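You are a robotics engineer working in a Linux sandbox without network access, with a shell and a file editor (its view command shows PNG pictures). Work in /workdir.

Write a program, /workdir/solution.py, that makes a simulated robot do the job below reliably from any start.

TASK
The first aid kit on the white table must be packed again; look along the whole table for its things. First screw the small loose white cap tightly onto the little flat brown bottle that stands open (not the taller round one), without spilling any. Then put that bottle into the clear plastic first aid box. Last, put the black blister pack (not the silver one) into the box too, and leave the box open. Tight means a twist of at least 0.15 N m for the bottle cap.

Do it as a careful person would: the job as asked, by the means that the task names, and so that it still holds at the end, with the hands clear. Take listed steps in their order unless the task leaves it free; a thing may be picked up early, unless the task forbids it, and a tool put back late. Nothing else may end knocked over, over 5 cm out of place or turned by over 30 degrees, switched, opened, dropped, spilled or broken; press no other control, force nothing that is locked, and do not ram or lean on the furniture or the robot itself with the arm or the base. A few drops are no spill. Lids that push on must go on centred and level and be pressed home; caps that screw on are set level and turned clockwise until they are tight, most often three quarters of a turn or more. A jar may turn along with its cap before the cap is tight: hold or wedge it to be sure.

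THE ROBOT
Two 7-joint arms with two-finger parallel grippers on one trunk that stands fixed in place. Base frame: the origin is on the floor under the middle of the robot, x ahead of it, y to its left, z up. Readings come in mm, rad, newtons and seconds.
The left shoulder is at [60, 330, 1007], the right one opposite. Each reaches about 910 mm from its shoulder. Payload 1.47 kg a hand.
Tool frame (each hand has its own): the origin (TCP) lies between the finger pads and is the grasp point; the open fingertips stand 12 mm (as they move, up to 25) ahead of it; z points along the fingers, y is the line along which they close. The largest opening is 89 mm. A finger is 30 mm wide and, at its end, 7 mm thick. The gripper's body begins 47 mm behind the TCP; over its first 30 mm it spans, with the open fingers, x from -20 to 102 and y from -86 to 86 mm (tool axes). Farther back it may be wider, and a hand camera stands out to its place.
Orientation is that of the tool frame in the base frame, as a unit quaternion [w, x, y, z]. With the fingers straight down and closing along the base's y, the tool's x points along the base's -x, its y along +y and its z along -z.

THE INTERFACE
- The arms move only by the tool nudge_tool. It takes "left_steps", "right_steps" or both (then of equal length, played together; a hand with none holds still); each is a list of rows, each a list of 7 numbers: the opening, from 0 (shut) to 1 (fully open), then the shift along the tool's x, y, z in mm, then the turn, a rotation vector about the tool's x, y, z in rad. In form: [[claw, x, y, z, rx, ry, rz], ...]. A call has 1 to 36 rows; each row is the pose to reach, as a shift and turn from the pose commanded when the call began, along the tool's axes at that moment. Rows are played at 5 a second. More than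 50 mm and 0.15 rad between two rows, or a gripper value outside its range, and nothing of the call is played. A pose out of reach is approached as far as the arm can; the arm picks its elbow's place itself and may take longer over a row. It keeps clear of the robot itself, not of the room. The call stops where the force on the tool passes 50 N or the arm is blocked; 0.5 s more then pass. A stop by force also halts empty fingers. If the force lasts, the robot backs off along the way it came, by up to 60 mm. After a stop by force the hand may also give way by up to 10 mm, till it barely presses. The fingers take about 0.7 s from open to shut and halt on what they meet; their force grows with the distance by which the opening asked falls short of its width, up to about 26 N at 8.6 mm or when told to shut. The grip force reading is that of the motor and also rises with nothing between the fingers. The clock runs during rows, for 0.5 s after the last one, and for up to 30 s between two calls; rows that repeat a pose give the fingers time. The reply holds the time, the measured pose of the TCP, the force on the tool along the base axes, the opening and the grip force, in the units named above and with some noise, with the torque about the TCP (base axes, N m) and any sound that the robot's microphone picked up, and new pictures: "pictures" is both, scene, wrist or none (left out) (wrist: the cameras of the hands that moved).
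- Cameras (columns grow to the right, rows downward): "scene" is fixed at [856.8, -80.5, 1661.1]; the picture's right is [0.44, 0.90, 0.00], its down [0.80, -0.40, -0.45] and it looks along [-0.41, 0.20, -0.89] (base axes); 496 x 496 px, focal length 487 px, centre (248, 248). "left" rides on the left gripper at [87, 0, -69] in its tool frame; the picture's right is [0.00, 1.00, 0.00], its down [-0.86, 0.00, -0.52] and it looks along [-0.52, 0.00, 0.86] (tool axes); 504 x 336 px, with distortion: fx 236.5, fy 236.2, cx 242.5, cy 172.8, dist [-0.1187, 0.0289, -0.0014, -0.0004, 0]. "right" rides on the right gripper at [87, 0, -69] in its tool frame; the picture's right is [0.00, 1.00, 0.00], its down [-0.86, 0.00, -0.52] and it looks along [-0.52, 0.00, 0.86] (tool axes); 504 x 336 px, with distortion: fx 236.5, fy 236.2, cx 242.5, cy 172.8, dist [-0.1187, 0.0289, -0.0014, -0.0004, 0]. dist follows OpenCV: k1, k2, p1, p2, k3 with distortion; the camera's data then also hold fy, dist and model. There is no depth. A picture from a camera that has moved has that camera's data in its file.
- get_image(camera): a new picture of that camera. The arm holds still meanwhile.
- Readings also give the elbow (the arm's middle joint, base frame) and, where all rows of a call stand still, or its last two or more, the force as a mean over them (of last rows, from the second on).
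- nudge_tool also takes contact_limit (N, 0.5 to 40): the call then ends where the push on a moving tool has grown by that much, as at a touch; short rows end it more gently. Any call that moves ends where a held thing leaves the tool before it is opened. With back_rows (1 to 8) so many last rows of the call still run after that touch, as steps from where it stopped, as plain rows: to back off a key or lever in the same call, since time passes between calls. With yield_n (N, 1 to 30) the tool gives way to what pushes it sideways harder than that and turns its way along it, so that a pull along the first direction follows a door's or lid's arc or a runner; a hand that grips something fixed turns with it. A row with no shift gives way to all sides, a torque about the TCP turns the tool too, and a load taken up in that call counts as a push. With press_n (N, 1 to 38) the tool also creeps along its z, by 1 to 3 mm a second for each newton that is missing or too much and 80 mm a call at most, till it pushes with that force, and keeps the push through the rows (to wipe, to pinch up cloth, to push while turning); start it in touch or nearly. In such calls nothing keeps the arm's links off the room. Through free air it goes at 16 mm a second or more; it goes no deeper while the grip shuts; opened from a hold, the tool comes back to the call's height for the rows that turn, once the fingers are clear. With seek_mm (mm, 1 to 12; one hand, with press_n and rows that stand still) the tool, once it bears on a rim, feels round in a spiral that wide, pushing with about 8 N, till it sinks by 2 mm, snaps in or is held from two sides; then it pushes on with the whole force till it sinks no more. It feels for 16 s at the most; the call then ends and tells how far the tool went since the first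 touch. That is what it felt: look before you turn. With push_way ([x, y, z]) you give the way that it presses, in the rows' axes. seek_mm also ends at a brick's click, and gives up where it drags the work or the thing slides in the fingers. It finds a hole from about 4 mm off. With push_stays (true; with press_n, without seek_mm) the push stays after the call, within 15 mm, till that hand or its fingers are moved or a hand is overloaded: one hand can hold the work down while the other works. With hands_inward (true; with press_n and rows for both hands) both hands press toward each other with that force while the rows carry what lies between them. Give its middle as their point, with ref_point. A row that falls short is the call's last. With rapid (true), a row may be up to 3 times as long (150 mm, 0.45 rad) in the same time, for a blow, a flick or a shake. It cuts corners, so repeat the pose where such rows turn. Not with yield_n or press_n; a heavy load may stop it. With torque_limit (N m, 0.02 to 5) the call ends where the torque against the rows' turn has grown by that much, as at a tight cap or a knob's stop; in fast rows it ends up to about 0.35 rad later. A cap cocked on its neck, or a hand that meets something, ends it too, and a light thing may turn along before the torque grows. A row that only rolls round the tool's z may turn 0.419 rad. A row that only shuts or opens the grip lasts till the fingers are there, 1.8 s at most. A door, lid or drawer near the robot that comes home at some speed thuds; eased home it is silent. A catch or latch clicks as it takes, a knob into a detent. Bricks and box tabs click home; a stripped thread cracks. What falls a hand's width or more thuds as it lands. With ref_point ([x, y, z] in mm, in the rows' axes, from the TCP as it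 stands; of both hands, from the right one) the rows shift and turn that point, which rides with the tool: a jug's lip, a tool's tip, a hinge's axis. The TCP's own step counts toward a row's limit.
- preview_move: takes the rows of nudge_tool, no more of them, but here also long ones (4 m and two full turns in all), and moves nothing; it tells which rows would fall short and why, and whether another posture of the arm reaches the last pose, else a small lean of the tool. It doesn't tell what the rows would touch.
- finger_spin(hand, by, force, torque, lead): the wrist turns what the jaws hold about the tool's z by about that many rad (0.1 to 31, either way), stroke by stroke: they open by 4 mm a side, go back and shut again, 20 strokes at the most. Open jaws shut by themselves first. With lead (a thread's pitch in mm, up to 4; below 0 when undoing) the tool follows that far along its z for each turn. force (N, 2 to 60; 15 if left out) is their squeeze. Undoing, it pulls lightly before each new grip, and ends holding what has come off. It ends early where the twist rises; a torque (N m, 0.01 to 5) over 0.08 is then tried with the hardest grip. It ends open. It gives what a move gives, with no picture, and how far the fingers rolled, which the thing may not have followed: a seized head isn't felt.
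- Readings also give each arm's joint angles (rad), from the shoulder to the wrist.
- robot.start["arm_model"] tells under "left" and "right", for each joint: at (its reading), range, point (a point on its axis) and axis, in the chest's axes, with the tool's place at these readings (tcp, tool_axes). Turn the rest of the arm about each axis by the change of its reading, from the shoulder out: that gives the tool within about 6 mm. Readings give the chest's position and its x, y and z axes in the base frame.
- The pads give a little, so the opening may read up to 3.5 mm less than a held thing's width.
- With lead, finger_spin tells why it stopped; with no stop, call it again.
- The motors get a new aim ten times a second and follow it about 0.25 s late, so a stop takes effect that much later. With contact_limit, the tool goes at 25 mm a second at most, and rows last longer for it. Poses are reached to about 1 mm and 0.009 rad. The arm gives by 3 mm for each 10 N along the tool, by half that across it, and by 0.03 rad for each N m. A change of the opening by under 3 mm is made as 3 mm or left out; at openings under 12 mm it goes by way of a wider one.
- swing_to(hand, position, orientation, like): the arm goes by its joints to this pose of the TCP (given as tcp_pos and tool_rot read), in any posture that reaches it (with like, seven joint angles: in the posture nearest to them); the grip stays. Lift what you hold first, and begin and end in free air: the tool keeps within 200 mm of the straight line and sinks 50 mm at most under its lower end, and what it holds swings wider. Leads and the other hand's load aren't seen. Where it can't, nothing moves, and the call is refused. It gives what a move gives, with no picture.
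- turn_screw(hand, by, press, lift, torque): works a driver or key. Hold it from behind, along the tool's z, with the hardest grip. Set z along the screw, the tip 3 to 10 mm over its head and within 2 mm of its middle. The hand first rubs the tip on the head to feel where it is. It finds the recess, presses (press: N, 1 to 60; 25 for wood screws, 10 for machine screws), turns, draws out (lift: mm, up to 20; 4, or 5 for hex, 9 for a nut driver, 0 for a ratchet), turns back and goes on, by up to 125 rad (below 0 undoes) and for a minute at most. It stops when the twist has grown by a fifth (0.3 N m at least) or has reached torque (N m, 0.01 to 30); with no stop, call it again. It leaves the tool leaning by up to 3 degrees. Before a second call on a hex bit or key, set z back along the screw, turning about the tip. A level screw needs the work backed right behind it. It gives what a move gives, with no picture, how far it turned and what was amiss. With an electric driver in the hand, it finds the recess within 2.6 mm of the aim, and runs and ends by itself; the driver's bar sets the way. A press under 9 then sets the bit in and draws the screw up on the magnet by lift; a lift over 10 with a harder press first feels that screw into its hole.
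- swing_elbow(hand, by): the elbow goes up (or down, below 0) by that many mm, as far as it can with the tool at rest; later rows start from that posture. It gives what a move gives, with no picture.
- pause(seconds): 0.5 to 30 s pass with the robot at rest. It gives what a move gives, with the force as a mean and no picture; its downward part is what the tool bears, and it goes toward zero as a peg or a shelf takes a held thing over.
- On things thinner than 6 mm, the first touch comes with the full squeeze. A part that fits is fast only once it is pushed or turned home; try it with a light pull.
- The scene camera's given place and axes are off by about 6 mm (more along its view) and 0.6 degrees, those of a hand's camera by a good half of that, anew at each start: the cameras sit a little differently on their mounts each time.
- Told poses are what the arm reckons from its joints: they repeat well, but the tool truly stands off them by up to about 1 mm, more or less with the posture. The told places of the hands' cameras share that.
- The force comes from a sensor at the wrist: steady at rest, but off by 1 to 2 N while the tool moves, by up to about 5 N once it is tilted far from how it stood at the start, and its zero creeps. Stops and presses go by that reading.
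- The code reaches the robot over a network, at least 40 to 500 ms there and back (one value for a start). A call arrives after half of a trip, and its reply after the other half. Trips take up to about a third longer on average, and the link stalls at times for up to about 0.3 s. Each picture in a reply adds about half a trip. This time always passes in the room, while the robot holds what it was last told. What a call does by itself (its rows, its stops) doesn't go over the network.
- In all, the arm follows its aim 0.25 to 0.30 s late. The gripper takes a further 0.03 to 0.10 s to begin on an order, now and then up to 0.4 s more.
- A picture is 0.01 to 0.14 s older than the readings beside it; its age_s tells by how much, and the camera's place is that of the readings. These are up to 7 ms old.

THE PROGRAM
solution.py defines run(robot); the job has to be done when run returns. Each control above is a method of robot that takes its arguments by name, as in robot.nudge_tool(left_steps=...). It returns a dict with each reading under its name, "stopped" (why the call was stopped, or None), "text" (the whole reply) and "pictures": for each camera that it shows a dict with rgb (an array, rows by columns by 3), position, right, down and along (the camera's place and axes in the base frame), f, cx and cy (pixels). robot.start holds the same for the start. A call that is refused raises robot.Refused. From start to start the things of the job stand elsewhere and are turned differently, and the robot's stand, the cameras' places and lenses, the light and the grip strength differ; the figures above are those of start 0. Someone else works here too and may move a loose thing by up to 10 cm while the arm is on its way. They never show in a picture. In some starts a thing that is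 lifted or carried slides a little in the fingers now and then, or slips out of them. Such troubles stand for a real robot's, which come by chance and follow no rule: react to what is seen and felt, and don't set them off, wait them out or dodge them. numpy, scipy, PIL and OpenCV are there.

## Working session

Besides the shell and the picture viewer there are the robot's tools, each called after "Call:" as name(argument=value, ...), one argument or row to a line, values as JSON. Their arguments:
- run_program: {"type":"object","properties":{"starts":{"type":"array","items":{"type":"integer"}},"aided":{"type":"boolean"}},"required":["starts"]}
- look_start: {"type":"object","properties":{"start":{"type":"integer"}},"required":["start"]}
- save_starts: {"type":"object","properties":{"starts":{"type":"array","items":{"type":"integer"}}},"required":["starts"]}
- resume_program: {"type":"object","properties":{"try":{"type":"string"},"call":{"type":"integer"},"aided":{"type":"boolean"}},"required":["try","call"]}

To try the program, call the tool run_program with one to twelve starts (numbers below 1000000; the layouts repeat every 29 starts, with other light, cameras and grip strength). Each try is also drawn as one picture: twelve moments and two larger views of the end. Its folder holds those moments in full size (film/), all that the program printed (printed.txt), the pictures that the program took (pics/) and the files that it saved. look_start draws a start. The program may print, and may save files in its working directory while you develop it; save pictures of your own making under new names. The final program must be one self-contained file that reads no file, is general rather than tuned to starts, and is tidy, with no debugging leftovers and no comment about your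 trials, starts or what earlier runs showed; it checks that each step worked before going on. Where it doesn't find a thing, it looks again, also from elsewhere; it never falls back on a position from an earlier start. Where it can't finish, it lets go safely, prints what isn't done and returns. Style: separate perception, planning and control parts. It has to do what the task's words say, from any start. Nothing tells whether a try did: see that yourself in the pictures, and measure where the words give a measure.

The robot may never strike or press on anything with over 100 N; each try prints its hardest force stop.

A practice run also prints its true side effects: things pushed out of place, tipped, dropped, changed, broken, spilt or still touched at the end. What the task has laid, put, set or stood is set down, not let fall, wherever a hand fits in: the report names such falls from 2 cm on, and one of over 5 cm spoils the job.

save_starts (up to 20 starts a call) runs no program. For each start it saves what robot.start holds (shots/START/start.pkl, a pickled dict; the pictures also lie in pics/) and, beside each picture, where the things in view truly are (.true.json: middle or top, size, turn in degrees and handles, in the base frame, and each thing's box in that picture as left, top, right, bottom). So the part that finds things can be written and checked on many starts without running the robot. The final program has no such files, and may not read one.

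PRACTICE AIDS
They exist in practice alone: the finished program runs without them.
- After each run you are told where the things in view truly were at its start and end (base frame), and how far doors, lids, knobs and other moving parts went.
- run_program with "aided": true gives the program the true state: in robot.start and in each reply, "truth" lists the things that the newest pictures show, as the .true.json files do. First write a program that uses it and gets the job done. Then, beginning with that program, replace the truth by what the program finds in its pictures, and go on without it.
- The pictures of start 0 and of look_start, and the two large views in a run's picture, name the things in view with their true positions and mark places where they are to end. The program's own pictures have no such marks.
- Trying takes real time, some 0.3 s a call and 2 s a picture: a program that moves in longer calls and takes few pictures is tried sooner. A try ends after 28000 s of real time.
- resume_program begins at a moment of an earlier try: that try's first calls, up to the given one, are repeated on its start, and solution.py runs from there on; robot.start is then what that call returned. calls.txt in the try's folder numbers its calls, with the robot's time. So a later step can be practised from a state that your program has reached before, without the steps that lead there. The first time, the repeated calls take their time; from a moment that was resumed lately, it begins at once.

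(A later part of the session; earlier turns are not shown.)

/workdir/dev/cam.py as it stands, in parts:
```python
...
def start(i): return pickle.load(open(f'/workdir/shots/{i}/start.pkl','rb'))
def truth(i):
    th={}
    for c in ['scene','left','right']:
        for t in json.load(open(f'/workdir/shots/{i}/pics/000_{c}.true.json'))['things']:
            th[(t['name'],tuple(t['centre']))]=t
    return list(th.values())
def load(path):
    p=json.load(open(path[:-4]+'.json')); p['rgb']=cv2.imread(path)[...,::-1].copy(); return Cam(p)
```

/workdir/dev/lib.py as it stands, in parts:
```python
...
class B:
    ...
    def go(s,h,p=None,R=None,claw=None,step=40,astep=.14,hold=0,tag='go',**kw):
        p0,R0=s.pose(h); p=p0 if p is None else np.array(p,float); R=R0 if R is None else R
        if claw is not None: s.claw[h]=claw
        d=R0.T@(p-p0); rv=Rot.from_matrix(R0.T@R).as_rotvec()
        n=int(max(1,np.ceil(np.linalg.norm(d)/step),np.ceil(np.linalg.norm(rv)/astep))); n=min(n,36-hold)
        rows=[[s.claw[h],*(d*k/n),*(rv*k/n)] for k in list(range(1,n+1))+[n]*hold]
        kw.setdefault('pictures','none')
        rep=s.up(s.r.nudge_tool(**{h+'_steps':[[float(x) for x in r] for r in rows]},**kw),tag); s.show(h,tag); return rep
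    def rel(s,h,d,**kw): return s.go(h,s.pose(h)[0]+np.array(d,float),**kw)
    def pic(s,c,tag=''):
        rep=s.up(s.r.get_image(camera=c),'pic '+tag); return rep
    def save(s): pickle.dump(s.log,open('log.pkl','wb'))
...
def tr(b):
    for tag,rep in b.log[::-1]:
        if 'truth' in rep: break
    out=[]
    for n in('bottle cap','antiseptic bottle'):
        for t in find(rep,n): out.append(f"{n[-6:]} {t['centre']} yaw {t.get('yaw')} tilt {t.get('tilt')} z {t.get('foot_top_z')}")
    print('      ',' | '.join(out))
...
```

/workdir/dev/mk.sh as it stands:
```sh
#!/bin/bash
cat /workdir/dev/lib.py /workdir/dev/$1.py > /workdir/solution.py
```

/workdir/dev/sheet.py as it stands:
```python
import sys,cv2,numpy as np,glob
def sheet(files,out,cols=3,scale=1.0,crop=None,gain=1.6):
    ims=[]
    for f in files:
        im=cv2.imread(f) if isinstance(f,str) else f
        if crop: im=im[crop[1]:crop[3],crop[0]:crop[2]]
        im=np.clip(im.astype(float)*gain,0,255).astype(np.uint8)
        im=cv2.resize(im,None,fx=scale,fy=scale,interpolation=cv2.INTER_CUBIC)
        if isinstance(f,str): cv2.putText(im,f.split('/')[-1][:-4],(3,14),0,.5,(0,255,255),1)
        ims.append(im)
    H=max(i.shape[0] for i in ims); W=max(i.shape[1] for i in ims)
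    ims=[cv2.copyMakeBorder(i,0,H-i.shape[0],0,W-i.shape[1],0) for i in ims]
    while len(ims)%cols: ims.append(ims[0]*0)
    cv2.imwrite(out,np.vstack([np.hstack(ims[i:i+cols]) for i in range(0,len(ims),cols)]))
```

```bash
cd /workdir; python3 - <<'E'
import pickle,sys
sys.path.insert(0,'dev')
from cam import *
L=pickle.load(open('runs/006_start6/log.pkl','rb'))
print(L[0][1]['text'])
s=start(6); print(s['left_elbow'],s['left_joint angles'])
for i in range(29):
    s=start(i); box=[t for t in truth(i) if t['name']=='first aid box'][0]['centre']
    print(i,box[:2],s['left_elbow'],s['right_elbow'])
E
python3 - <<'E'
import sys; sys.path.insert(0,'/workdir/dev')
from sheet import *
sheet(['/workdir/runs/003_start0/pics/003_right.png','/workdir/runs/003_start0/pics/015_right.png'],'/workdir/v/a.png',2,7,(250,110,370,240),gain=2.2)
E
```

```text
t: 2.4
left_tcp_pos: [374.8, 246.6, 1075.0]
left_tool_rot: [0.0, 0.001, 1.0, 0.001]
left_force: [0.0, 0.1, -0.1]
left_torque: [-0.02, -0.01, 0.01]
left_gripper_width: 88.8
left_gripper_force: 0.1
left_joint angles: [0.887, -0.595, -0.454, 2.204, -0.251, 1.489, -2.62]
left_elbow: [-1.0, 442.1, 1276.0]
right_tcp_pos: [431.3, -167.8, 1055.5]
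right_tool_rot: [0.002, -0.002, 1.0, -0.002]
right_force: [0.1, 0.0, 0.0]
right_torque: [0.01, 0.0, -0.01]
right_gripper_width: 88.8
right_gripper_force: 0.1
right_joint angles: [1.477, -0.433, -0.873, 2.037, -0.337, 1.403, -2.433]
right_elbow: [91.1, -426.0, 1286.9]
left joints allow a turn about the tool's z of: [1.571, -6.283]
the left forearm leant on something, up to 34 N
chest position: [-0.3, 0.2, 1006.8]
chest axes: [[1.0, 0.0, 0.0], [0.0, 1.0, 0.0], [0.0, 0.0, 1.0]]
stops so far: 1
stopped in row 5 (left hand): the arm was blocked (forearm on something outside); the commanded pose is now the measured one
[37.1, 409.1, 1293.1] [1.054, -0.438, -0.379, 1.97, -0.157, 1.581, -2.435]
0 [736.0, 211.0] [15.0, 378.0, 1296.9] [85.1, -444.1, 1281.0]
1 [686.0, 261.0] [41.9, 465.1, 1272.0] [47.0, -354.1, 1303.0]
2 [736.0, 211.0] [80.0, 207.0, 1276.9] [82.8, -317.0, 1303.1]
3 [736.0, 211.0] [31.9, 432.2, 1285.0] [75.0, -344.9, 1304.0]
4 [636.0, 211.0] [-14.9, 398.0, 1287.0] [33.8, -404.3, 1294.0]
5 [686.0, 211.0] [45.1, 426.1, 1287.7] [117.0, -291.2, 1297.1]
6 [736.0, 211.0] [37.1, 409.1, 1293.1] [91.1, -426.0, 1286.9]
7 [686.0, 211.0] [31.2, 358.8, 1302.0] [93.8, -422.1, 1288.0]
8 [786.0, 211.0] [183.9, 103.9, 1156.0] [203.2, -277.1, 1263.0]
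9 [536.0, 211.0] [33.0, 419.0, 1290.2] [50.9, -305.0, 1303.1]
10 [786.0, 261.0] [-28.0, 434.0, 1272.0] [59.0, -326.0, 1305.0]
11 [736.0, 211.0] [48.0, 419.9, 1290.0] [55.9, -329.0, 1305.0]
12 [636.0, 211.0] [12.9, 427.1, 1283.9] [197.1, -290.0, 1267.8]
13 [736.0, 211.0] [31.0, 427.1, 1286.9] [35.1, -401.9, 1294.8]
14 [786.0, 211.0] [29.0, 361.1, 1300.8] [24.0, -330.9, 1301.9]
15 [736.0, 211.0] [83.0, 213.9, 1280.0] [123.9, -299.8, 1296.1]
16 [786.0, 211.0] [16.9, 381.9, 1297.1] [34.0, -407.0, 1293.0]
17 [786.0, 211.0] [-11.8, 414.0, 1283.0] [53.0, -335.0, 1305.2]
18 [686.0, 211.0] [-35.1, 421.1, 1273.9] [70.1, -318.0, 1303.9]
19 [736.0, 211.0] [41.0, 362.1, 1302.0] [69.0, -478.9, 1264.9]
20 [736.0, 261.0] [37.1, 221.2, 1283.0] [128.1, -285.0, 1293.1]
21 [736.0, 211.0] [45.0, 359.1, 1303.1] [36.1, -412.1, 1291.8]
22 [686.0, 211.0] [14.9, 418.0, 1288.0] [57.0, -331.0, 1305.0]
23 [736.0, 211.0] [40.8, 363.0, 1301.9] [91.9, -420.1, 1289.1]
24 [736.0, 261.0] [-7.1, 461.0, 1266.0] [79.9, -318.9, 1303.9]
25 [736.0, 211.0] [40.0, 258.1, 1295.0] [51.8, -340.1, 1303.9]
26 [686.0, 211.0] [37.1, 406.0, 1294.1] [132.9, -279.9, 1291.0]
27 [736.0, 211.0] [75.9, 423.9, 1288.9] [142.9, -297.8, 1290.9]
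28 [686.0, 211.0] [58.8, 346.0, 1304.0] [36.1, -401.0, 1294.9]
```

View /workdir/v/a.png

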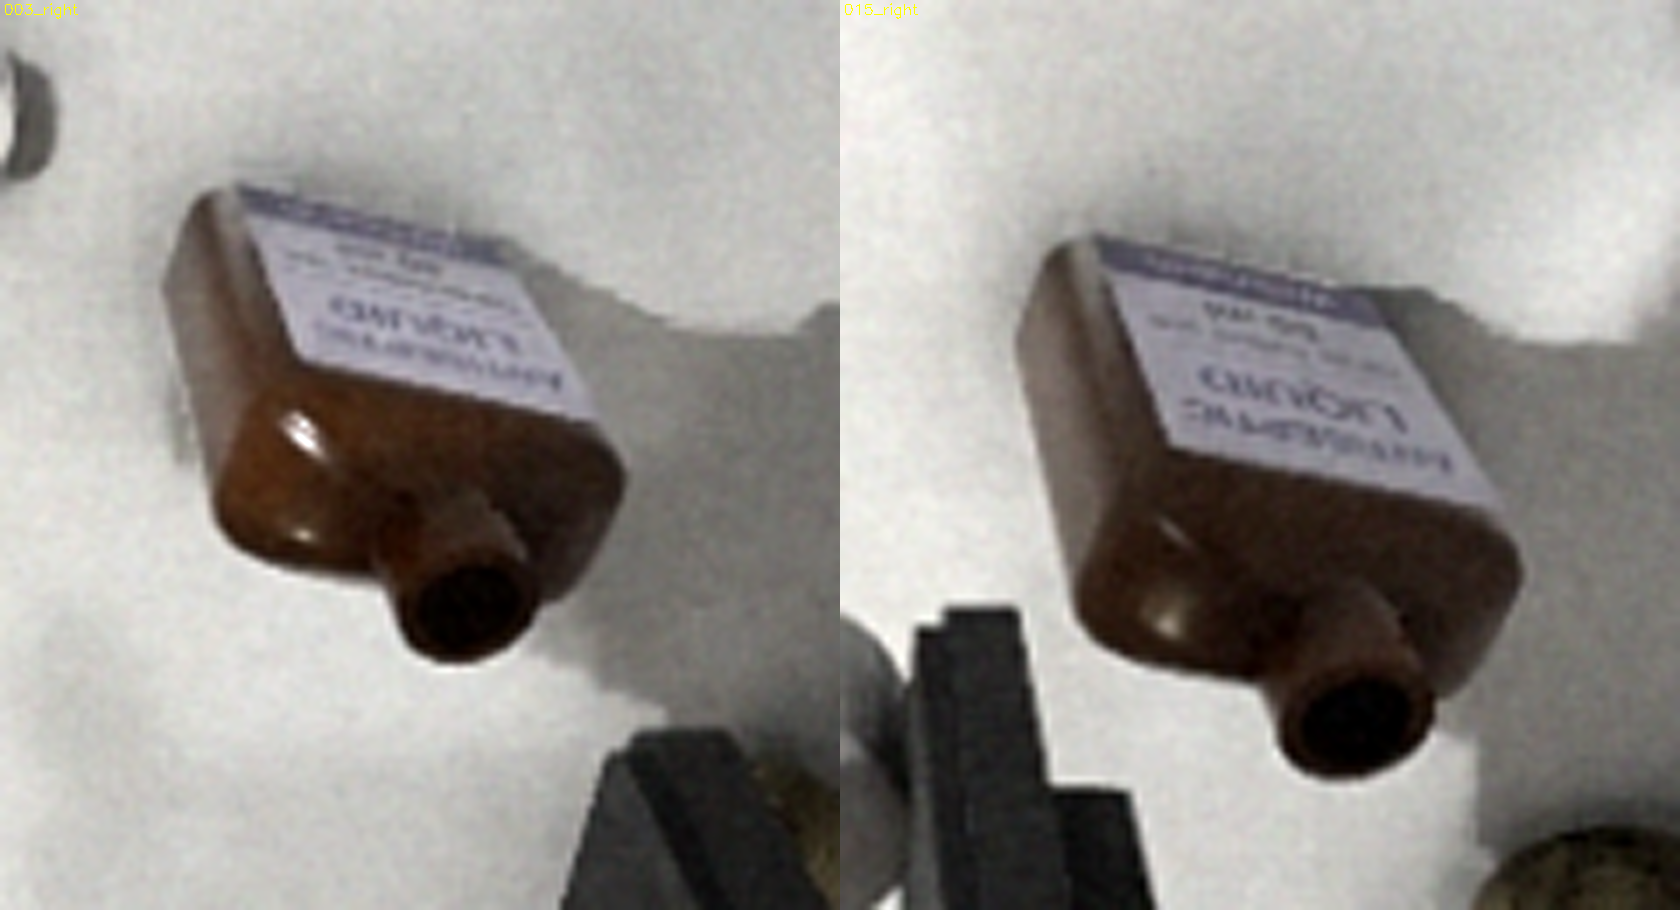

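```bash
cd /workdir; cat > dev/kin.py <<'E'
import numpy as np
from scipy.spatial.transform import Rotation
def tool_axes(yaw,tilt):
    c,s=np.cos(tilt),np.sin(tilt)
    return Rotation.from_rotvec([0,0,yaw]).as_matrix()@np.array([[c,0,s],[0,-1,0],[s,0,-c]])
class Kin:
    def __init__(s,start,h):
        m=start['arm_model'][h]; o=np.array(start['chest position'])
        s.at=np.array(m['at']); s.lim=np.array(m['range']); s.pt=np.array(m['point'])+o; s.ax=np.array(m['axis']); s.ax/=np.linalg.norm(s.ax,axis=1)[:,None]
        s.tcp=np.array(m['tcp'])+o; s.R=np.array(m['tool_axes']).T
    def fk(s,q):
        R=np.eye(3); t=np.zeros(3); P=[];A=[]
        T=Rotation.from_rotvec(s.ax*(q-s.at)[:,None]).as_matrix()
        for i in range(7):
            P.append(R@s.pt[i]+t); A.append(R@s.ax[i])
            t=t+R@(s.pt[i]-T[i]@s.pt[i]); R=R@T[i]
        return R@s.tcp+t,R@s.R,np.array(P),np.array(A)
    def ik(s,p,R,q,free=(0,1,3,4,5,6)):
        q=np.array(q,float); free=list(free)
        for i in range(100):
            x,Rr,P,A=s.fk(q); e=np.r_[p-x,300*Rotation.from_matrix(R@Rr.T).as_rotvec()]
            if np.linalg.norm(e)<.5: return q
            J=np.r_[np.cross(A,x-P).T,300*A.T][:,free]
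            d=J.T@np.linalg.solve(J@J.T+100*np.eye(6),e); d*=min(1,.3/abs(d).max())
            q[free]+=d; q=np.clip(q,s.lim[:,0],s.lim[:,1])
        return None
E
python3 - <<'E'
import sys; sys.path.insert(0,'dev')
from cam import *; from kin import *
np.set_printoptions(precision=2,suppress=True,linewidth=160)
s=start(0); K={h:Kin(s,h) for h in('left','right')}
print(K['right'].fk(np.array([0.754, 0.77, -0.443, 1.34, 0.344, 1.103, 0.827]))[0],'642.4, -47.9, 849.4')
for h in K:
    p,R,P,A=K[h].fk(np.zeros(7)); print(h,p,R.T,'\n',P,A)
def show(h,p,yaw,t,seeds):
    for q0 in seeds:
        q=K[h].ik(np.array(p,float),tool_axes(np.radians(yaw),np.radians(t)),q0)
        if q is None: print(h,p,yaw,t,None); continue
        _,_,P,A=K[h].fk(q); print(h,p,yaw,t,q,'elbow',P[3].round(),'wrist',P[5].round())
for W in([650,-20],[560,0],[480,-20]):
    for a in(-20,-40,-60):
        d=np.array([np.cos(np.radians(a)),np.sin(np.radians(a))])
        show('left',[*(np.array(W)-25*d).round(),782],a+180,-45,[[.5,.5,0,1.8,0,.5,2.8],[.5,.5,0,1.8,0,.5,-2.8],[.5,.5,0,1.8,1.5,.5,1.5],[.5,.5,0,1.8,-1.5,.5,-1.5]])
E
```

```text
[642.76 -47.65 849.87] 642.4, -47.9, 849.4
left [ -40.69  329.99 1889.4 ] [[-1. -0.  0.]
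 [ 0. -1.  0.]
 [ 0.  0.  1.]] 
 [[  60.    330.   1007.1 ]
 [  60.    330.   1007.1 ]
 [  60.06  329.98 1300.06]
 [ 112.58  330.04 1300.13]
 [  35.21  330.06 1642.62]
 [  35.21  330.06 1642.62]
 [ -40.76  329.99 1739.6 ]] [[ 0.  0. -1.]
 [-0.  1.  0.]
 [-0.  0. -1.]
 [ 0.  1. -0.]
 [-0. -0. -1.]
 [-0.  1. -0.]
 [-0. -0. -1.]]
right [ -41.23 -329.96 1889.36] [[-1.  0. -0.]
 [-0. -1. -0.]
 [-0. -0.  1.]] 
 [[  60.   -330.   1007.1 ]
 [  60.   -330.   1007.1 ]
 [  59.93 -330.   1300.09]
 [ 112.43 -329.96 1300.07]
 [  34.81 -330.02 1642.58]
 [  34.81 -330.02 1642.58]
 [ -41.2  -329.95 1739.56]] [[ 0.  0.  1.]
 [ 0.  1.  0.]
 [-0. -0.  1.]
 [ 0.  1.  0.]
 [-0. -0.  1.]
 [ 0.  1.  0.]
 [-0. -0.  1.]]
left [np.float64(627.0), np.float64(-11.0), 782] 160 -45 [ 0.7   0.75  0.    1.96  0.66 -0.4   2.77] elbow [ 243.  177. 1185.] wrist [406.  40. 906.]
left [np.float64(627.0), np.float64(-11.0), 782] 160 -45 [ 0.48  0.7   0.    1.72 -2.16  0.11 -0.89] elbow [ 263.  224. 1197.] wrist [515.  93. 990.]
left [np.float64(627.0), np.float64(-11.0), 782] 160 -45 [ 0.7   0.75  0.    1.96  0.66 -0.4   2.77] elbow [ 243.  177. 1185.] wrist [407.  40. 906.]
left [np.float64(627.0), np.float64(-11.0), 782] 160 -45 [ 0.48  0.7   0.    1.72 -2.15  0.11 -0.89] elbow [ 263.  224. 1197.] wrist [515.  93. 990.]
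left [np.float64(631.0), np.float64(-4.0), 782] 140 -45 [0.59 0.71 0.   1.71 2.21 0.09 0.85] elbow [ 251.  201. 1196.] wrist [487.  42. 992.]
left [np.float64(631.0), np.float64(-4.0), 782] 140 -45 [ 0.39  0.75  0.    1.98 -0.58 -0.4  -2.82] elbow [ 279.  239. 1187.] wrist [474. 159. 905.]
left [np.float64(631.0), np.float64(-4.0), 782] 140 -45 [0.59 0.71 0.   1.71 2.21 0.09 0.86] elbow [ 251.  201. 1196.] wrist [487.  42. 992.]
left [np.float64(631.0), np.float64(-4.0), 782] 140 -45 [ 0.39  0.75  0.    1.98 -0.57 -0.4  -2.82] elbow [ 279.  239. 1187.] wrist [473. 159. 905.]
left [np.float64(638.0), np.float64(2.0), 782] 120 -45 [0.48 0.69 0.   1.78 1.63 0.39 1.09] elbow [ 261.  225. 1200.] wrist [505.  98. 981.]
left [np.float64(638.0), np.float64(2.0), 782] 120 -45 None
left [np.float64(638.0), np.float64(2.0), 782] 120 -45 [0.48 0.69 0.   1.77 1.63 0.39 1.09] elbow [ 261.  225. 1200.] wrist [505.  98. 981.]
left [np.float64(638.0), np.float64(2.0), 782] 120 -45 [ 0.23  0.94  0.    1.46 -1.8  -0.56 -1.95] elbow [ 321.  270. 1137.] wrist [602. 206. 937.]
left [np.float64(537.0), np.float64(9.0), 782] 160 -45 [ 0.78  0.6   0.    2.31  0.57 -0.58  2.96] elbow [ 209.  183. 1219.] wrist [319.  74. 904.]
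left [np.float64(537.0), np.float64(9.0), 782] 160 -45 [ 0.57  0.49  0.    2.06 -2.4   0.24 -0.57] elbow [ 214.  231. 1242.] wrist [ 430.   91. 1002.]
left [np.float64(537.0), np.float64(9.0), 782] 160 -45 None
left [np.float64(537.0), np.float64(9.0), 782] 160 -45 [ 0.57  0.49  0.    2.06 -2.4   0.24 -0.56] elbow [ 214.  231. 1242.] wrist [ 430.   91. 1002.]
left [np.float64(541.0), np.float64(16.0), 782] 140 -45 None
left [np.float64(541.0), np.float64(16.0), 782] 140 -45 None
left [np.float64(541.0), np.float64(16.0), 782] 140 -45 [0.6  0.5  0.   2.02 2.73 0.17 0.34] elbow [ 213.  225. 1240.] wrist [ 430.   76. 1007.]
left [np.float64(541.0), np.float64(16.0), 782] 140 -45 None
left [np.float64(548.0), np.float64(22.0), 782] 120 -45 [0.53 0.48 0.   2.09 1.95 0.39 0.78] elbow [ 218.  238. 1242.] wrist [433. 113. 995.]
left [np.float64(548.0), np.float64(22.0), 782] 120 -45 None
left [np.float64(548.0), np.float64(22.0), 782] 120 -45 [0.53 0.48 0.   2.09 1.95 0.39 0.78] elbow [ 218.  238. 1242.] wrist [433. 113. 995.]
left [np.float64(548.0), np.float64(22.0), 782] 120 -45 [ 0.24  0.68  0.    2.1  -1.19 -0.58 -2.66] elbow [ 279.  277. 1202.] wrist [467. 232. 909.]
left [np.float64(457.0), np.float64(-11.0), 782] 160 -45 [ 0.73  0.36  0.    2.27 -2.28  0.35 -0.56] elbow [ 174.  228. 1262.] wrist [ 350.   71. 1002.]
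left [np.float64(457.0), np.float64(-11.0), 782] 160 -45 [ 0.73  0.36  0.    2.27 -2.28  0.35 -0.56] elbow [ 174.  228. 1262.] wrist [ 350.   71. 1002.]
left [np.float64(457.0), np.float64(-11.0), 782] 160 -45 None
left [np.float64(457.0), np.float64(-11.0), 782] 160 -45 [ 0.73  0.36  0.    2.27 -2.28  0.35 -0.56] elbow [ 174.  228. 1262.] wrist [ 350.   71. 1002.]
left [np.float64(461.0), np.float64(-4.0), 782] 140 -45 None
left [np.float64(461.0), np.float64(-4.0), 782] 140 -45 None
left [np.float64(461.0), np.float64(-4.0), 782] 140 -45 None
left [np.float64(461.0), np.float64(-4.0), 782] 140 -45 None
left [np.float64(468.0), np.float64(2.0), 782] 120 -45 [0.65 0.36 0.   2.27 2.26 0.36 0.56] elbow [ 181.  237. 1262.] wrist [ 368.   93. 1002.]
left [np.float64(468.0), np.float64(2.0), 782] 120 -45 [0.65 0.36 0.   2.27 2.26 0.36 0.56] elbow [ 181.  237. 1262.] wrist [ 368.   93. 1002.]
left [np.float64(468.0), np.float64(2.0), 782] 120 -45 [0.65 0.36 0.   2.27 2.26 0.36 0.56] elbow [ 181.  237. 1262.] wrist [ 368.   93. 1002.]
left [np.float64(468.0), np.float64(2.0), 782] 120 -45 None
```

```bash
cd /workdir; cat dev/kin.py > dev/lib.py; cat >> dev/lib.py <<'E'
import pickle, cv2
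rad=np.radians
def qR(q): return Rotation.from_quat([q[1],q[2],q[3],q[0]]).as_matrix()
def tip(w): return -30.04+np.sqrt(55**2-((w-88.8)/2+35.465)**2)
class Bot:
    def __init__(s,robot):
        s.r=robot; s.s=dict(robot.start); s.log=[]; s.truth=robot.start.get('truth')
        s.L=Hand(s,'left'); s.R=Hand(s,'right')
    def call(s,name,tag='',**kw):
        rep=getattr(s.r,name)(**kw); s.s.update(rep); s.log.append((tag or name,rep)); return rep
    def pic(s,c,tag=''): return s.call('get_image','pic '+tag,camera=c)
    def save(s): pickle.dump(s.log,open('log.pkl','wb'))
    def find(s,n): return [t for t in s.s['truth'] if t['name']==n]
    def tr(s,names=('bottle cap','antiseptic bottle')):
        print('      ',' | '.join(f"{n[-6:]} {t['centre']} yaw {t.get('yaw')} tilt {t.get('tilt')} z {t.get('foot_top_z')}" for n in names for t in s.find(n)))
class Hand:
    def __init__(s,b,h):
        s.b=b; s.h=h; s.claw=min(1,s.g('gripper_width')/88.8); s.sg=1 if h=='left' else -1
        q=s.g('joint angles'); p=s.p; az=np.arctan2(p[1]-s.sg*330,p[0]-60); s.yaw0=az-q[6]
    def g(s,k): return s.b.s[s.h+'_'+k]
    @property
    def p(s): return np.array(s.g('tcp_pos'))
    @property
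    def Rm(s): return qR(s.g('tool_rot'))
    def ang(s):
        R=s.Rm; yaw=np.arctan2(R[0,1],-R[1,1]); yaw+=2*np.pi*np.round((s.yaw0-yaw)/2/np.pi); s.yaw0=yaw
        return yaw,np.arctan2(R[2,0],-R[2,2])
    def show(s,tag):
        y,t=s.ang(); extra=[l for l in s.b.s['text'].split('\n') if not l.startswith(('t:','left_','right_','chest','stopped in','stops so')) and 'joints allow' not in l]
        print(s.h[0],tag,s.b.s['t'],s.g('tcp_pos'),'%.0f %.0f'%(np.degrees(y),np.degrees(t)),'F',s.g('force'),'Tz',s.g('torque')[2],'w',s.g('gripper_width'),'q',np.round(s.g('joint angles'),1).tolist(),'ely',round(s.g('elbow')[1]),(s.b.s['stopped'] or '')[:90],*extra)
    def rows(s,rows,tag='rows',**kw):
        kw.setdefault('pictures','none')
        r=s.b.call('nudge_tool',tag,**{s.h+'_steps':[[float(x) for x in r] for r in rows]},**kw); s.show(tag); return r
    def go(s,p=None,yaw=None,tilt=None,w=None,step=40,astep=.14,hold=0,tag='go',**kw):
        p0,R0=s.p,s.Rm; y0,t0=s.ang(); p=p0 if p is None else np.array(p,float); yaw=y0 if yaw is None else yaw; tilt=t0 if tilt is None else tilt
        if w is not None: s.claw=w/88.8
        n=int(max(1,np.ceil(np.linalg.norm(p-p0)/step),np.ceil(np.hypot(yaw-y0,tilt-t0)/astep))); rows=[]
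        if n+hold>36 or abs(yaw-y0)>3:
            s.go((p+p0)/2,(yaw+y0)/2,(tilt+t0)/2,None,step,astep,0,tag,**kw); return s.go(p,yaw,tilt,None,step,astep,hold,tag,**kw)
        for k in list(range(1,n+1))+[n]*hold:
            f=k/n; R=tool_axes(y0+f*(yaw-y0),t0+f*(tilt-t0))
            rows.append([s.claw,*(R0.T@(p-p0)*f),*Rotation.from_matrix(R0.T@R).as_rotvec()])
        s.yaw0=(yaw+y0)/2
        return s.rows(rows,tag,**kw)
    def rel(s,d,**kw): return s.go(s.p+np.array(d,float),**kw)
    def grip(s,w,n=1):
        s.claw=w/88.8; return s.rows([[s.claw,0,0,0,0,0,0]]*n,'grip')
    def pic(s,tag=''): return s.b.pic(s.h,tag)
E
cat > dev/e4.py <<'E'
def run(robot):
    b=Bot(robot); L,R=b.L,b.R
    cap=np.array(b.find('bottle cap')[0]['centre']); t=b.find('antiseptic bottle')[0]; bot=np.array(t['centre']); by=rad(t['yaw'])
    b.call('swing_elbow',hand='left',by=150); L.show('elbow'); print(b.s['text'][-300:])
    L.go([480,220,1000],0,rad(30),hold=1); L.pic()
    R.go([480,-200,1000],0,rad(30),hold=1); R.pic()
    W=np.array([600,-10]); D=rad(-60)
    turn=(D-by+np.pi/2)%np.pi-np.pi/2
    y=rad(25); T=rad(15)
    a=tool_axes(y,T)[:,2]
    g=np.r_[bot[:2],812]-a*20
    R.go(g-a*80,y,T,w=45,hold=1); R.pic(); R.go(g,y,T,step=15,hold=1); R.pic(); R.grip(0); R.pic(); b.tr()
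    R.rel([0,0,5],step=3); b.tr()
    g2=np.r_[W,817]-tool_axes(y+turn,T)[:,2]*20
    R.go(g2,y+turn,T,step=12,astep=.08); b.tr()
    R.rel([0,0,-10],step=1.5,contact_limit=3,tag='down'); b.tr()
    R.grip(50); b.tr(); R.rel([0,0,60]); R.pic(); b.tr()
    R.go([560,-250,950],rad(20),0)
    t=b.find('antiseptic bottle')[0]; bot=np.array(t['centre']); d=np.array([np.cos(D),np.sin(D),0])
    H=np.r_[bot[:2],783]-25*d; T=rad(-45); y=D+np.pi; a=tool_axes(y,T)[:,2]
    L.go(H-a*60+[0,0,60],y,0,w=55); L.go(H-a*60,y,T,hold=1); L.pic(); L.go(H,y,T,step=10,hold=1); L.pic(); b.tr(); L.grip(0); b.tr(); b.pic('scene')
    Y=rad(-20)
    R.go([cap[0],cap[1],900],Y,0,w=42); R.go([cap[0],cap[1],770],Y,0); R.go([cap[0],cap[1],757.5],Y,0,step=5,hold=2); R.grip(0); R.rel([0,0,110],step=25)
    R.pic(); bot=np.array(b.find('antiseptic bottle')[0]['centre'])
    R.go([bot[0],bot[1],856],Y,0,hold=1); R.pic(); b.tr(); L.pic(); b.pic('scene')
    b.save()
E
dev/mk.sh e4; cat > dev/p.sh <<'E'
#!/bin/bash
d=$(ls -d /workdir/runs/* | tail -1); echo $d; cut -c1-${1:-230} $d/printed.txt
E
chmod +x dev/p.sh
```

```text
(no output)
```

Call:
run_program(
  starts=[6],
  aided=true,
)

```text
start 6: the program ran to its end; ended at 50 s after 37 calls; force stops 0; side effects: antiseptic bottle/cap is still touched; picture: runs/007_start6/film.png
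truly, at the start (base frame, mm): antiseptic bottle middle [679.0, -9.0, 773.0], turned 52.0 degrees; first aid box middle [736.0, 211.0, 770.0], turned 1.0 degrees; blister pack middle [591.0, 240.0, 732.0], turned 69.0 degrees; bottle cap middle [610.0, -110.0, 737.0], turned 0.0 degrees; contents list middle [585.0, -345.0, 731.0], its own corners [[538.0, -422.0, 730.0], [643.0, -415.0, 730.0], [632.0, -268.0, 730.0], [528.0, -275.0, 731.0]], 100% lying open; blister pack middle [695.0, -310.0, 732.0], turned 14.0 degrees
truly, at the end (base frame, mm): antiseptic bottle middle [599.0, -11.0, 773.0], turned 120.0 degrees; first aid box middle [736.0, 211.0, 770.0], turned 1.0 degrees; blister pack middle [591.0, 240.0, 732.0], turned 69.0 degrees; bottle cap middle [599.0, -12.0, 835.0], turned 0.0 degrees; surgical tape roll middle [689.0, 130.0, 757.0], turned 90.0 degrees; crepe bandage middle [780.0, 48.0, 750.0]; gauze bandage middle [694.0, 217.0, 751.0]; first aid lid middle [736.0, 210.0, 736.0], turned -179.0 degrees; blister pack middle [695.0, -310.0, 732.0], turned 14.0 degrees; cotton wool roll middle [737.0, 288.0, 753.0]; plaster strip middle [868.0, 172.0, 731.0], its own corners [[825.0, 106.0, 731.0], [911.0, 106.0, 731.0], [911.0, 238.0, 731.0], [825.0, 238.0, 730.0]], 100% lying open; gauze swab middle [893.0, 136.0, 732.0], its own corners [[868.0, 93.0, 734.0], [936.0, 112.0, 731.0], [917.0, 179.0, 732.0], [850.0, 160.0, 732.0]], 100% lying open; contents list middle [585.0, -345.0, 731.0], its own corners [[538.0, -422.0, 730.0], [643.0, -415.0, 730.0], [632.0, -268.0, 730.0], [528.0, -275.0, 731.0]], 100% lying open; clear plastic bag middle [893.0, 168.0, 732.0]; pill box middle [850.0, -318.0, 741.0], turned 2.0 degrees; wipe sachet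 middle [844.0, 307.0, 732.0]
truly, parts that move: tweezer arm turns from 0 (shut) to 2 (open) degrees: -0 at the start, -0 to -0 on the way, -0 at the end; Monday lid turns from 0 (shut) to 125 (open) degrees: -0 at the start, -0 to -0 on the way, -0 at the end; Tuesday lid turns from 0 (shut) to 125 (open) degrees: -0 at the start, -0 to -0 on the way, -0 at the end; Wednesday lid turns from 0 (shut) to 125 (open) degrees: -0 at the start, -0 to -0 on the way, -0 at the end
e [599.0, -11.0, 773.0] yaw 120.0 tilt 0 z [730.0, 817.0]
r go 29.1 [600.5, -16.1, 891.1] 93 15 F [-0.2, 0.1, -0.4] Tz -0.01 w 50.4 q [0.2, 0.5, 0.4, 1.6, 0.1, 0.9, -1.2] ely -282 
       le cap [610.0, -110.0, 737.0] yaw 0.0 tilt 0 z [730.0, 744.0] | bottle [599.0, -11.0, 773.0] yaw 120.0 tilt 0 z [730.0, 817.0]
r go 32.4 [559.6, -249.2, 950.3] 20 0 F [-0.1, 0.3, 0.3] Tz -0.01 w 50.4 q [0.1, 0.1, 0.1, 1.9, -0.0, 1.1, -0.2] ely -318 
l go 33.6 [440.2, 162.6, 1039.2] 97 12 F [-0.3, 0.0, -0.7] Tz -0.02 w 54.9 q [2.9, -1.7, -0.6, 1.8, -1.4, 2.7, -3.1] ely 378  left hand out of reach, approached as far as the arm can: row 2 (row 2: the arm would meet the robot's body; short by 38.0 mm and 0.07 rad)
l go 34.5 [445.1, 158.2, 1031.0] 98 10 F [0.0, 0.4, -0.5] Tz 0.0 w 54.9 q [2.9, -1.7, -0.6, 1.8, -1.5, 2.7, -3.1] ely 375  left hand out of reach, approached as far as the arm can: row 1 (row 1: joint 7 at its end (1 is at the shoulder); short by 23.0 mm and 0.087 rad)
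l go 36.1 [448.9, 154.3, 1021.5] 99 8 F [0.0, 0.5, -0.4] Tz 0.0 w 54.9 q [2.9, -1.8, -0.6, 1.8, -1.5, 2.7, -3.1] ely 379  left hand out of reach, approached as far as the arm can: row 2 (row 2: joint 7 at its end (1 is at the shoulder); short by 9.0 mm and 0.035 rad)
       le cap [610.0, -110.0, 737.0] yaw 0.0 tilt 0 z [730.0, 744.0] | bottle [599.0, -11.0, 773.0] yaw 120.0 tilt 0 z [730.0, 817.0]
l grip 37.8 [448.9, 154.4, 1021.7] 99 8 F [-0.1, 0.4, -0.3] Tz -0.01 w 0.0 q [2.9, -1.8, -0.6, 1.8, -1.5, 2.7, -3.1] ely 379 
       le cap [610.0, -110.0, 737.0] yaw 0.0 tilt 0 z [730.0, 744.0] | bottle [599.0, -11.0, 773.0] yaw 120.0 tilt 0 z [730.0, 817.0]
r go 40.0 [610.4, -110.4, 899.9] -20 0 F [-0.1, -0.1, 0.8] Tz 0.0 w 42.3 q [0.3, 0.5, 0.1, 1.6, -0.0, 1.1, 0.8] ely -270 
r go 41.5 [609.5, -110.6, 769.9] -20 0 F [-0.1, 0.1, 0.4] Tz 0.0 w 42.3 q [0.3, 0.7, 0.1, 1.7, -0.1, 0.8, 0.8] ely -256 
r go 43.3 [609.5, -109.2, 757.2] -20 0 F [-0.1, 0.0, 0.1] Tz 0.0 w 42.3 q [0.3, 0.7, 0.1, 1.7, -0.1, 0.8, 0.8] ely -254 
r grip 44.7 [609.5, -109.3, 757.3] -20 0 F [-0.1, 0.0, 0.1] Tz 0.0 w 22.7 q [0.3, 0.7, 0.1, 1.7, -0.1, 0.8, 0.8] ely -254 
r go 46.5 [609.7, -109.4, 867.3] -20 0 F [0.2, 0.3, -0.1] Tz 0.0 w 22.7 q [0.3, 0.5, 0.1, 1.6, -0.0, 1.0, 0.8] ely -267 
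r go 48.4 [598.7, -11.2, 855.7] -20 -0 F [-0.3, 0.0, 0.0] Tz -0.01 w 22.7 q [0.5, 0.6, 0.1, 1.5, -0.1, 1.0, 0.9] ely -229 
       le cap [599.0, -12.0, 835.0] yaw 0.0 tilt 0 z [828.0, 842.0] | bottle [599.0, -11.0, 773.0] yaw 120.0 tilt 0 z [730.0, 817.0]
```

```bash
cd /workdir; dev/p.sh | head -32
```

```text
/workdir/runs/007_start6
l elbow 1.0 [363.2, 147.3, 1126.5] 180 0 F [0.1, 0.0, 0.0] Tz 0.0 w 88.8 q [1.1, -0.4, -0.4, 2.0, -0.2, 1.6, -2.4] ely 409  left hand out of reach, approached as far as the arm can: row 1
.0, 0.0]
right_torque: [0.01, 0.0, 0.0]
right_gripper_width: 88.8
right_gripper_force: 0.1
right_joint angles: [1.478, -0.435, -0.873, 2.037, -0.337, 1.403, -2.433]
right_elbow: [91.1, -426.0, 1286.9]
chest position: [-0.3, 0.2, 1006.8]
chest axes: [[1.0, 0.0, 0.0], [0.0, 1.0, 0.0], [0.0, 0.0, 1.0]]
l go 4.2 [419.5, 181.1, 1064.3] 93 14 F [-0.1, 0.1, -0.6] Tz -0.01 w 88.8 q [2.8, -1.6, -0.7, 1.8, -1.3, 2.7, -3.1] ely 392  left hand out of reach, approached as far as the arm can: row 12 (row 12: the arm would meet the robot's 
l go 5.2 [419.2, 182.3, 1065.5] 93 14 F [-0.1, 0.1, -1.0] Tz -0.02 w 88.8 q [2.8, -1.6, -0.6, 1.8, -1.3, 2.7, -3.1] ely 393  left hand out of reach, approached as far as the arm can: row 1 (row 1: the arm would meet the robot's bo
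r go 8.7 [455.9, -183.9, 1027.8] 90 15 F [-0.2, -0.1, 0.8] Tz -0.01 w 88.8 q [1.2, -0.4, -0.8, 2.2, -0.0, 1.2, -1.2] ely -413 
r go 12.1 [479.8, -199.4, 1000.1] 0 30 F [-0.1, 0.2, 0.0] Tz -0.01 w 88.8 q [0.4, -0.4, -0.1, 2.6, -0.4, 0.6, 0.6] ely -368 
r go 15.0 [655.7, -20.2, 907.9] 25 15 F [-0.3, 0.2, 0.3] Tz -0.02 w 44.8 q [0.5, 0.6, -0.0, 1.5, 0.0, 0.8, 0.0] ely -234 
r go 17.5 [674.1, -12.2, 830.8] 25 15 F [0.0, 0.2, 0.2] Tz -0.01 w 44.8 q [0.5, 0.7, -0.0, 1.5, 0.0, 0.7, 0.0] ely -219 
r grip 19.3 [674.2, -12.8, 831.2] 25 15 F [0.0, 0.1, 0.1] Tz -0.01 w 16.8 q [0.5, 0.7, -0.0, 1.5, 0.0, 0.7, 0.0] ely -218 
       le cap [610.0, -110.0, 737.0] yaw 0.0 tilt 0 z [730.0, 744.0] | bottle [680.0, -11.0, 774.0] yaw 52.0 tilt 1 z [730.0, 818.0]
r go 20.8 [673.8, -12.1, 836.1] 25 15 F [-0.2, 0.1, -0.5] Tz -0.01 w 16.8 q [0.5, 0.7, -0.0, 1.5, 0.0, 0.7, 0.0] ely -220 
       le cap [610.0, -110.0, 737.0] yaw 0.0 tilt 0 z [730.0, 744.0] | bottle [679.0, -10.0, 778.0] yaw 52.0 tilt 2 z [734.0, 822.0]
r go 24.6 [600.8, -14.7, 836.2] 93 15 F [-0.1, 0.5, -0.6] Tz 0.0 w 16.8 q [0.2, 0.6, 0.4, 1.6, 0.0, 0.8, -1.2] ely -277 
       le cap [610.0, -110.0, 737.0] yaw 0.0 tilt 0 z [730.0, 744.0] | bottle [600.0, -10.0, 778.0] yaw 120.0 tilt 1 z [734.0, 822.0]
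r down 26.6 [601.0, -15.1, 831.6] 93 15 F [0.0, 0.1, 0.4] Tz -0.02 w 16.8 q [0.2, 0.6, 0.4, 1.7, 0.0, 0.8, -1.2] ely -277 stopped in row 6 (right hand): the force on the tool changed by as much as was asked; the 
       le cap [610.0, -110.0, 737.0] yaw 0.0 tilt 0 z [730.0, 744.0] | bottle [600.0, -10.0, 774.0] yaw 120.0 tilt 1 z [730.0, 818.0]
r grip 28.0 [601.0, -15.2, 831.6] 93 15 F [-0.1, 0.2, 0.1] Tz -0.01 w 50.4 q [0.2, 0.6, 0.4, 1.6, 0.0, 0.8, -1.2] ely -277 
       le cap [610.0, -110.0, 737.0] yaw 0.0 tilt 0 z [730.0, 744.0] | bottle [599.0, -11.0, 773.0] yaw 120.0 tilt 0 z [730.0, 817.0]
r go 29.1 [600.5, -16.1, 891.1] 93 15 F [-0.2, 0.1, -0.4] Tz -0.01 w 50.4 q [0.2, 0.5, 0.4, 1.6, 0.1, 0.9, -1.2] ely -282 
       le cap [610.0, -110.0, 737.0] yaw 0.0 tilt 0 z [730.0, 744.0] | bottle [599.0, -11.0, 773.0] yaw 120.0 tilt 0 z [730.0, 817.0]
r go 32.4 [559.6, -249.2, 950.3] 20 0 F [-0.1, 0.3, 0.3] Tz -0.01 w 50.4 q [0.1, 0.1, 0.1, 1.9, -0.0, 1.1, -0.2] ely -318 
l go 33.6 [440.2, 162.6, 1039.2] 97 12 F [-0.3, 0.0, -0.7] Tz -0.02 w 54.9 q [2.9, -1.7, -0.6, 1.8, -1.4, 2.7, -3.1] ely 378  left hand out of reach, approached as far as the arm can: row 2 (row 2: the arm would meet the robot's b
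l go 34.5 [445.1, 158.2, 1031.0] 98 10 F [0.0, 0.4, -0.5] Tz 0.0 w 54.9 q [2.9, -1.7, -0.6, 1.8, -1.5, 2.7, -3.1] ely 375  left hand out of reach, approached as far as the arm can: row 1 (row 1: joint 7 at its end (1 is at the sho
l go 36.1 [448.9, 154.3, 1021.5] 99 8 F [0.0, 0.5, -0.4] Tz 0.0 w 54.9 q [2.9, -1.8, -0.6, 1.8, -1.5, 2.7, -3.1] ely 379  left hand out of reach, approached as far as the arm can: row 2 (row 2: joint 7 at its end (1 is at the shou
```

```bash
cd /workdir; python3 - <<'E'
s=open('dev/lib.py').read()
s=s.replace("s.yaw0=az-q[6]","s.yaw0=az+s.sg*q[6]; s.K=Kin(b.r.start,h)")
s+='''
def swing(s,p,yaw,tilt):
    p=np.array(p,float); az=np.arctan2(p[1]-s.sg*330,p[0]-60); R=tool_axes(yaw,tilt)
    q=s.K.ik(p,R,[-s.sg*az,.3,0,1.8,0,1,s.sg*(yaw-az)]); Q=Rotation.from_matrix(R).as_quat()
    s.b.call('swing_to',hand=s.h,position=p.tolist(),orientation=[Q[3],*Q[:3]],like=q.tolist()); s.yaw0=yaw; s.show('swing')
Hand.swing=swing
'''
open('dev/lib.py','w').write(s)
s=open('dev/e4.py').read()
s=s.replace("    b.call('swing_elbow',hand='left',by=150); L.show('elbow'); print(b.s['text'][-300:])\n","")
s=s.replace("L.go([480,220,1000],0,rad(30),hold=1)","L.swing([560,250,1000],0,rad(25))").replace("R.go([480,-200,1000],0,rad(30),hold=1)","R.swing([560,-200,1000],0,rad(25))")
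s=s.replace("    y=rad(25)","    L.go([450,300,1000],0,0)\n    y=rad(25)")
open('dev/e4.py','w').write(s)
E
dev/mk.sh e4
```

```text
(no output)
```

Call:
run_program(
  starts=[6],
  aided=true,
)

```text
start 6: the program ran to its end; ended at 53 s after 35 calls; force stops 0; side effects: antiseptic bottle is still touched; antiseptic bottle/cap is still touched; picture: runs/008_start6/film.png
truly, at the start (base frame, mm): antiseptic bottle middle [679.0, -9.0, 773.0], turned 52.0 degrees; first aid box middle [736.0, 211.0, 770.0], turned 1.0 degrees; blister pack middle [591.0, 240.0, 732.0], turned 69.0 degrees; bottle cap middle [610.0, -110.0, 737.0], turned 0.0 degrees; contents list middle [585.0, -345.0, 731.0], its own corners [[538.0, -422.0, 730.0], [643.0, -415.0, 730.0], [632.0, -268.0, 730.0], [528.0, -275.0, 731.0]], 100% lying open; blister pack middle [695.0, -310.0, 732.0], turned 14.0 degrees
truly, at the end (base frame, mm): antiseptic bottle middle [597.0, -12.0, 774.0], turned 120.0 degrees; first aid box middle [736.0, 211.0, 770.0], turned 1.0 degrees; blister pack middle [591.0, 240.0, 732.0], turned 69.0 degrees; bottle cap middle [597.0, -12.0, 836.0], turned 0.0 degrees; surgical tape roll middle [689.0, 130.0, 757.0], turned 90.0 degrees; crepe bandage middle [780.0, 48.0, 750.0]; gauze bandage middle [694.0, 217.0, 751.0]; first aid lid middle [736.0, 210.0, 736.0], turned -179.0 degrees; cotton wool roll middle [737.0, 288.0, 753.0]; plaster strip middle [868.0, 172.0, 731.0], its own corners [[825.0, 106.0, 731.0], [911.0, 106.0, 731.0], [911.0, 238.0, 731.0], [825.0, 238.0, 730.0]], 100% lying open; gauze swab middle [893.0, 136.0, 732.0], its own corners [[868.0, 93.0, 734.0], [936.0, 112.0, 731.0], [917.0, 179.0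, 732.0], [850.0, 160.0, 732.0]], 100% lying open; blister pack middle [695.0, -310.0, 732.0], turned 14.0 degrees; clear plastic bag middle [893.0, 168.0, 732.0]; contents list middle [585.0, -345.0, 731.0], its own corners [[538.0, -422.0, 730.0], [643.0, -415.0, 730.0], [632.0, -268.0, 730.0], [528.0, -275.0, 731.0]], 100% lying open; wipe sachet middle [844.0, 307.0, 732.0]; pill box middle [850.0, -318.0, 741.0], turned 2.0 degrees
truly, parts that move: Monday lid turns from 0 (shut) to 125 (open) degrees: -0 at the start, -0 to -0 on the way, -0 at the end; tweezer arm turns from 0 (shut) to 2 (open) degrees: -0 at the start, -0 to -0 on the way, -0 at the end; Tuesday lid turns from 0 (shut) to 125 (open) degrees: -0 at the start, -0 to -0 on the way, -0 at the end; Wednesday lid turns from 0 (shut) to 125 (open) degrees: -0 at the start, -0 to -0 on the way, -0 at the end
1] ely -299 stopped in row 6 (right hand): the force on the tool changed by as much as was asked; the 
       le cap [610.0, -110.0, 737.0] yaw 0.0 tilt 0 z [730.0, 744.0] | bottle [600.0, -10.0, 774.0] yaw 120.0 tilt 1 z [730.0, 818.0]
r grip 25.5 [600.5, -15.0, 832.5] 93 15 F [0.0, 0.0, 0.0] Tz 0.0 w 50.4 q [0.0, 0.7, 0.5, 1.6, -0.1, 0.8, -1.1] ely -299 
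       le cap [610.0, -110.0, 737.0] yaw 0.0 tilt 0 z [730.0, 744.0] | bottle [598.0, -11.0, 773.0] yaw 120.0 tilt 0 z [730.0, 817.0]
r go 26.7 [599.5, -15.3, 892.2] 93 15 F [-0.5, 0.2, -0.3] Tz -0.02 w 50.4 q [-0.0, 0.6, 0.6, 1.6, -0.1, 0.9, -1.1] ely -302 
       le cap [610.0, -110.0, 737.0] yaw 0.0 tilt 0 z [730.0, 744.0] | bottle [598.0, -11.0, 773.0] yaw 120.0 tilt 0 z [730.0, 817.0]
r go 29.8 [561.7, -250.3, 950.7] 20 -0 F [-0.2, 0.1, 0.1] Tz 0.0 w 50.4 q [-0.1, 0.2, 0.3, 1.9, -0.0, 1.1, -0.2] ely -326 
l go 33.6 [564.4, 48.0, 884.5] 120 0 F [0.2, 0.0, -0.1] Tz 0.01 w 54.9 q [0.4, 0.4, 0.1, 1.7, -0.0, 1.0, 2.6] ely 252 
l go 35.8 [564.4, 47.3, 825.7] 120 -45 F [-1.1, 0.0, 0.7] Tz 0.13 w 54.9 q [-0.5, 0.7, 1.1, 2.2, 1.2, -0.1, 1.1] ely 389 
l go 38.5 [585.2, 10.5, 783.0] 120 -45 F [-1.0, 0.3, 1.0] Tz 0.1 w 54.9 q [-0.4, 0.9, 1.1, 2.0, 1.2, -0.2, 1.1] ely 374 
       le cap [610.0, -110.0, 737.0] yaw 0.0 tilt 0 z [730.0, 744.0] | bottle [598.0, -11.0, 773.0] yaw 120.0 tilt 0 z [730.0, 817.0]
l grip 40.8 [585.1, 10.4, 783.1] 120 -45 F [-1.0, 0.3, 0.8] Tz 0.09 w 28.0 q [-0.4, 0.9, 1.1, 2.0, 1.2, -0.2, 1.1] ely 374 
       le cap [610.0, -110.0, 737.0] yaw 0.0 tilt 0 z [730.0, 744.0] | bottle [597.0, -12.0, 774.0] yaw 120.0 tilt 0 z [730.0, 817.0]
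r go 43.1 [610.2, -110.3, 900.0] -20 0 F [0.2, -0.1, -0.1] Tz 0.0 w 42.3 q [0.2, 0.5, 0.2, 1.6, -0.1, 1.1, 0.8] ely -285 
r go 44.7 [610.5, -109.3, 770.7] -20 0 F [0.1, 0.0, 0.7] Tz -0.01 w 42.3 q [0.2, 0.7, 0.2, 1.7, -0.2, 0.8, 0.8] ely -274 
r go 46.5 [609.5, -110.3, 756.7] -20 -0 F [-0.1, 0.1, 0.3] Tz 0.0 w 42.3 q [0.2, 0.7, 0.2, 1.7, -0.2, 0.8, 0.8] ely -272 
r grip 47.9 [609.5, -110.3, 756.8] -20 -0 F [0.0, 0.2, 0.3] Tz -0.01 w 22.7 q [0.2, 0.7, 0.2, 1.7, -0.2, 0.8, 0.8] ely -272 
r go 49.6 [609.3, -111.0, 867.3] -20 -0 F [-0.1, -0.2, 0.0] Tz -0.01 w 22.7 q [0.2, 0.5, 0.2, 1.6, -0.1, 1.0, 0.8] ely -282 
r go 51.7 [596.9, -11.7, 856.1] -20 0 F [-0.3, 0.0, 0.2] Tz -0.01 w 22.7 q [0.3, 0.6, 0.3, 1.5, -0.2, 1.0, 1.0] ely -247 
       le cap [597.0, -12.0, 836.0] yaw 0.0 tilt 1 z [829.0, 844.0] | bottle [597.0, -12.0, 774.0] yaw 120.0 tilt 0 z [730.0, 817.0]
```

```bash
cd /workdir; ls runs/008_start6/pics/*.png; tail -5 runs/008_start6/calls.txt; python3 - <<'E'
import sys,glob; sys.path.insert(0,'dev')
from sheet import *
f=sorted(glob.glob('runs/008_start6/pics/*.png'))
sheet(f[3:5]+f[-4:],'v/a.png',3,1.15,gain=1.5)
E
```

```text
runs/008_start6/pics/000_left.png
runs/008_start6/pics/000_right.png
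runs/008_start6/pics/000_scene.png
runs/008_start6/pics/002_left.png
runs/008_start6/pics/005_right.png
runs/008_start6/pics/008_right.png
runs/008_start6/pics/011_right.png
runs/008_start6/pics/013_right.png
runs/008_start6/pics/020_right.png
runs/008_start6/pics/026_left.png
runs/008_start6/pics/028_left.png
runs/008_start6/pics/030_scene.png
runs/008_start6/pics/037_right.png
runs/008_start6/pics/040_right.png
runs/008_start6/pics/041_left.png
runs/008_start6/pics/042_scene.png
31 49.9 s get_image
32 51.7 s nudge_tool
33 51.9 s get_image
34 52.3 s get_image
35 52.6 s get_image
```

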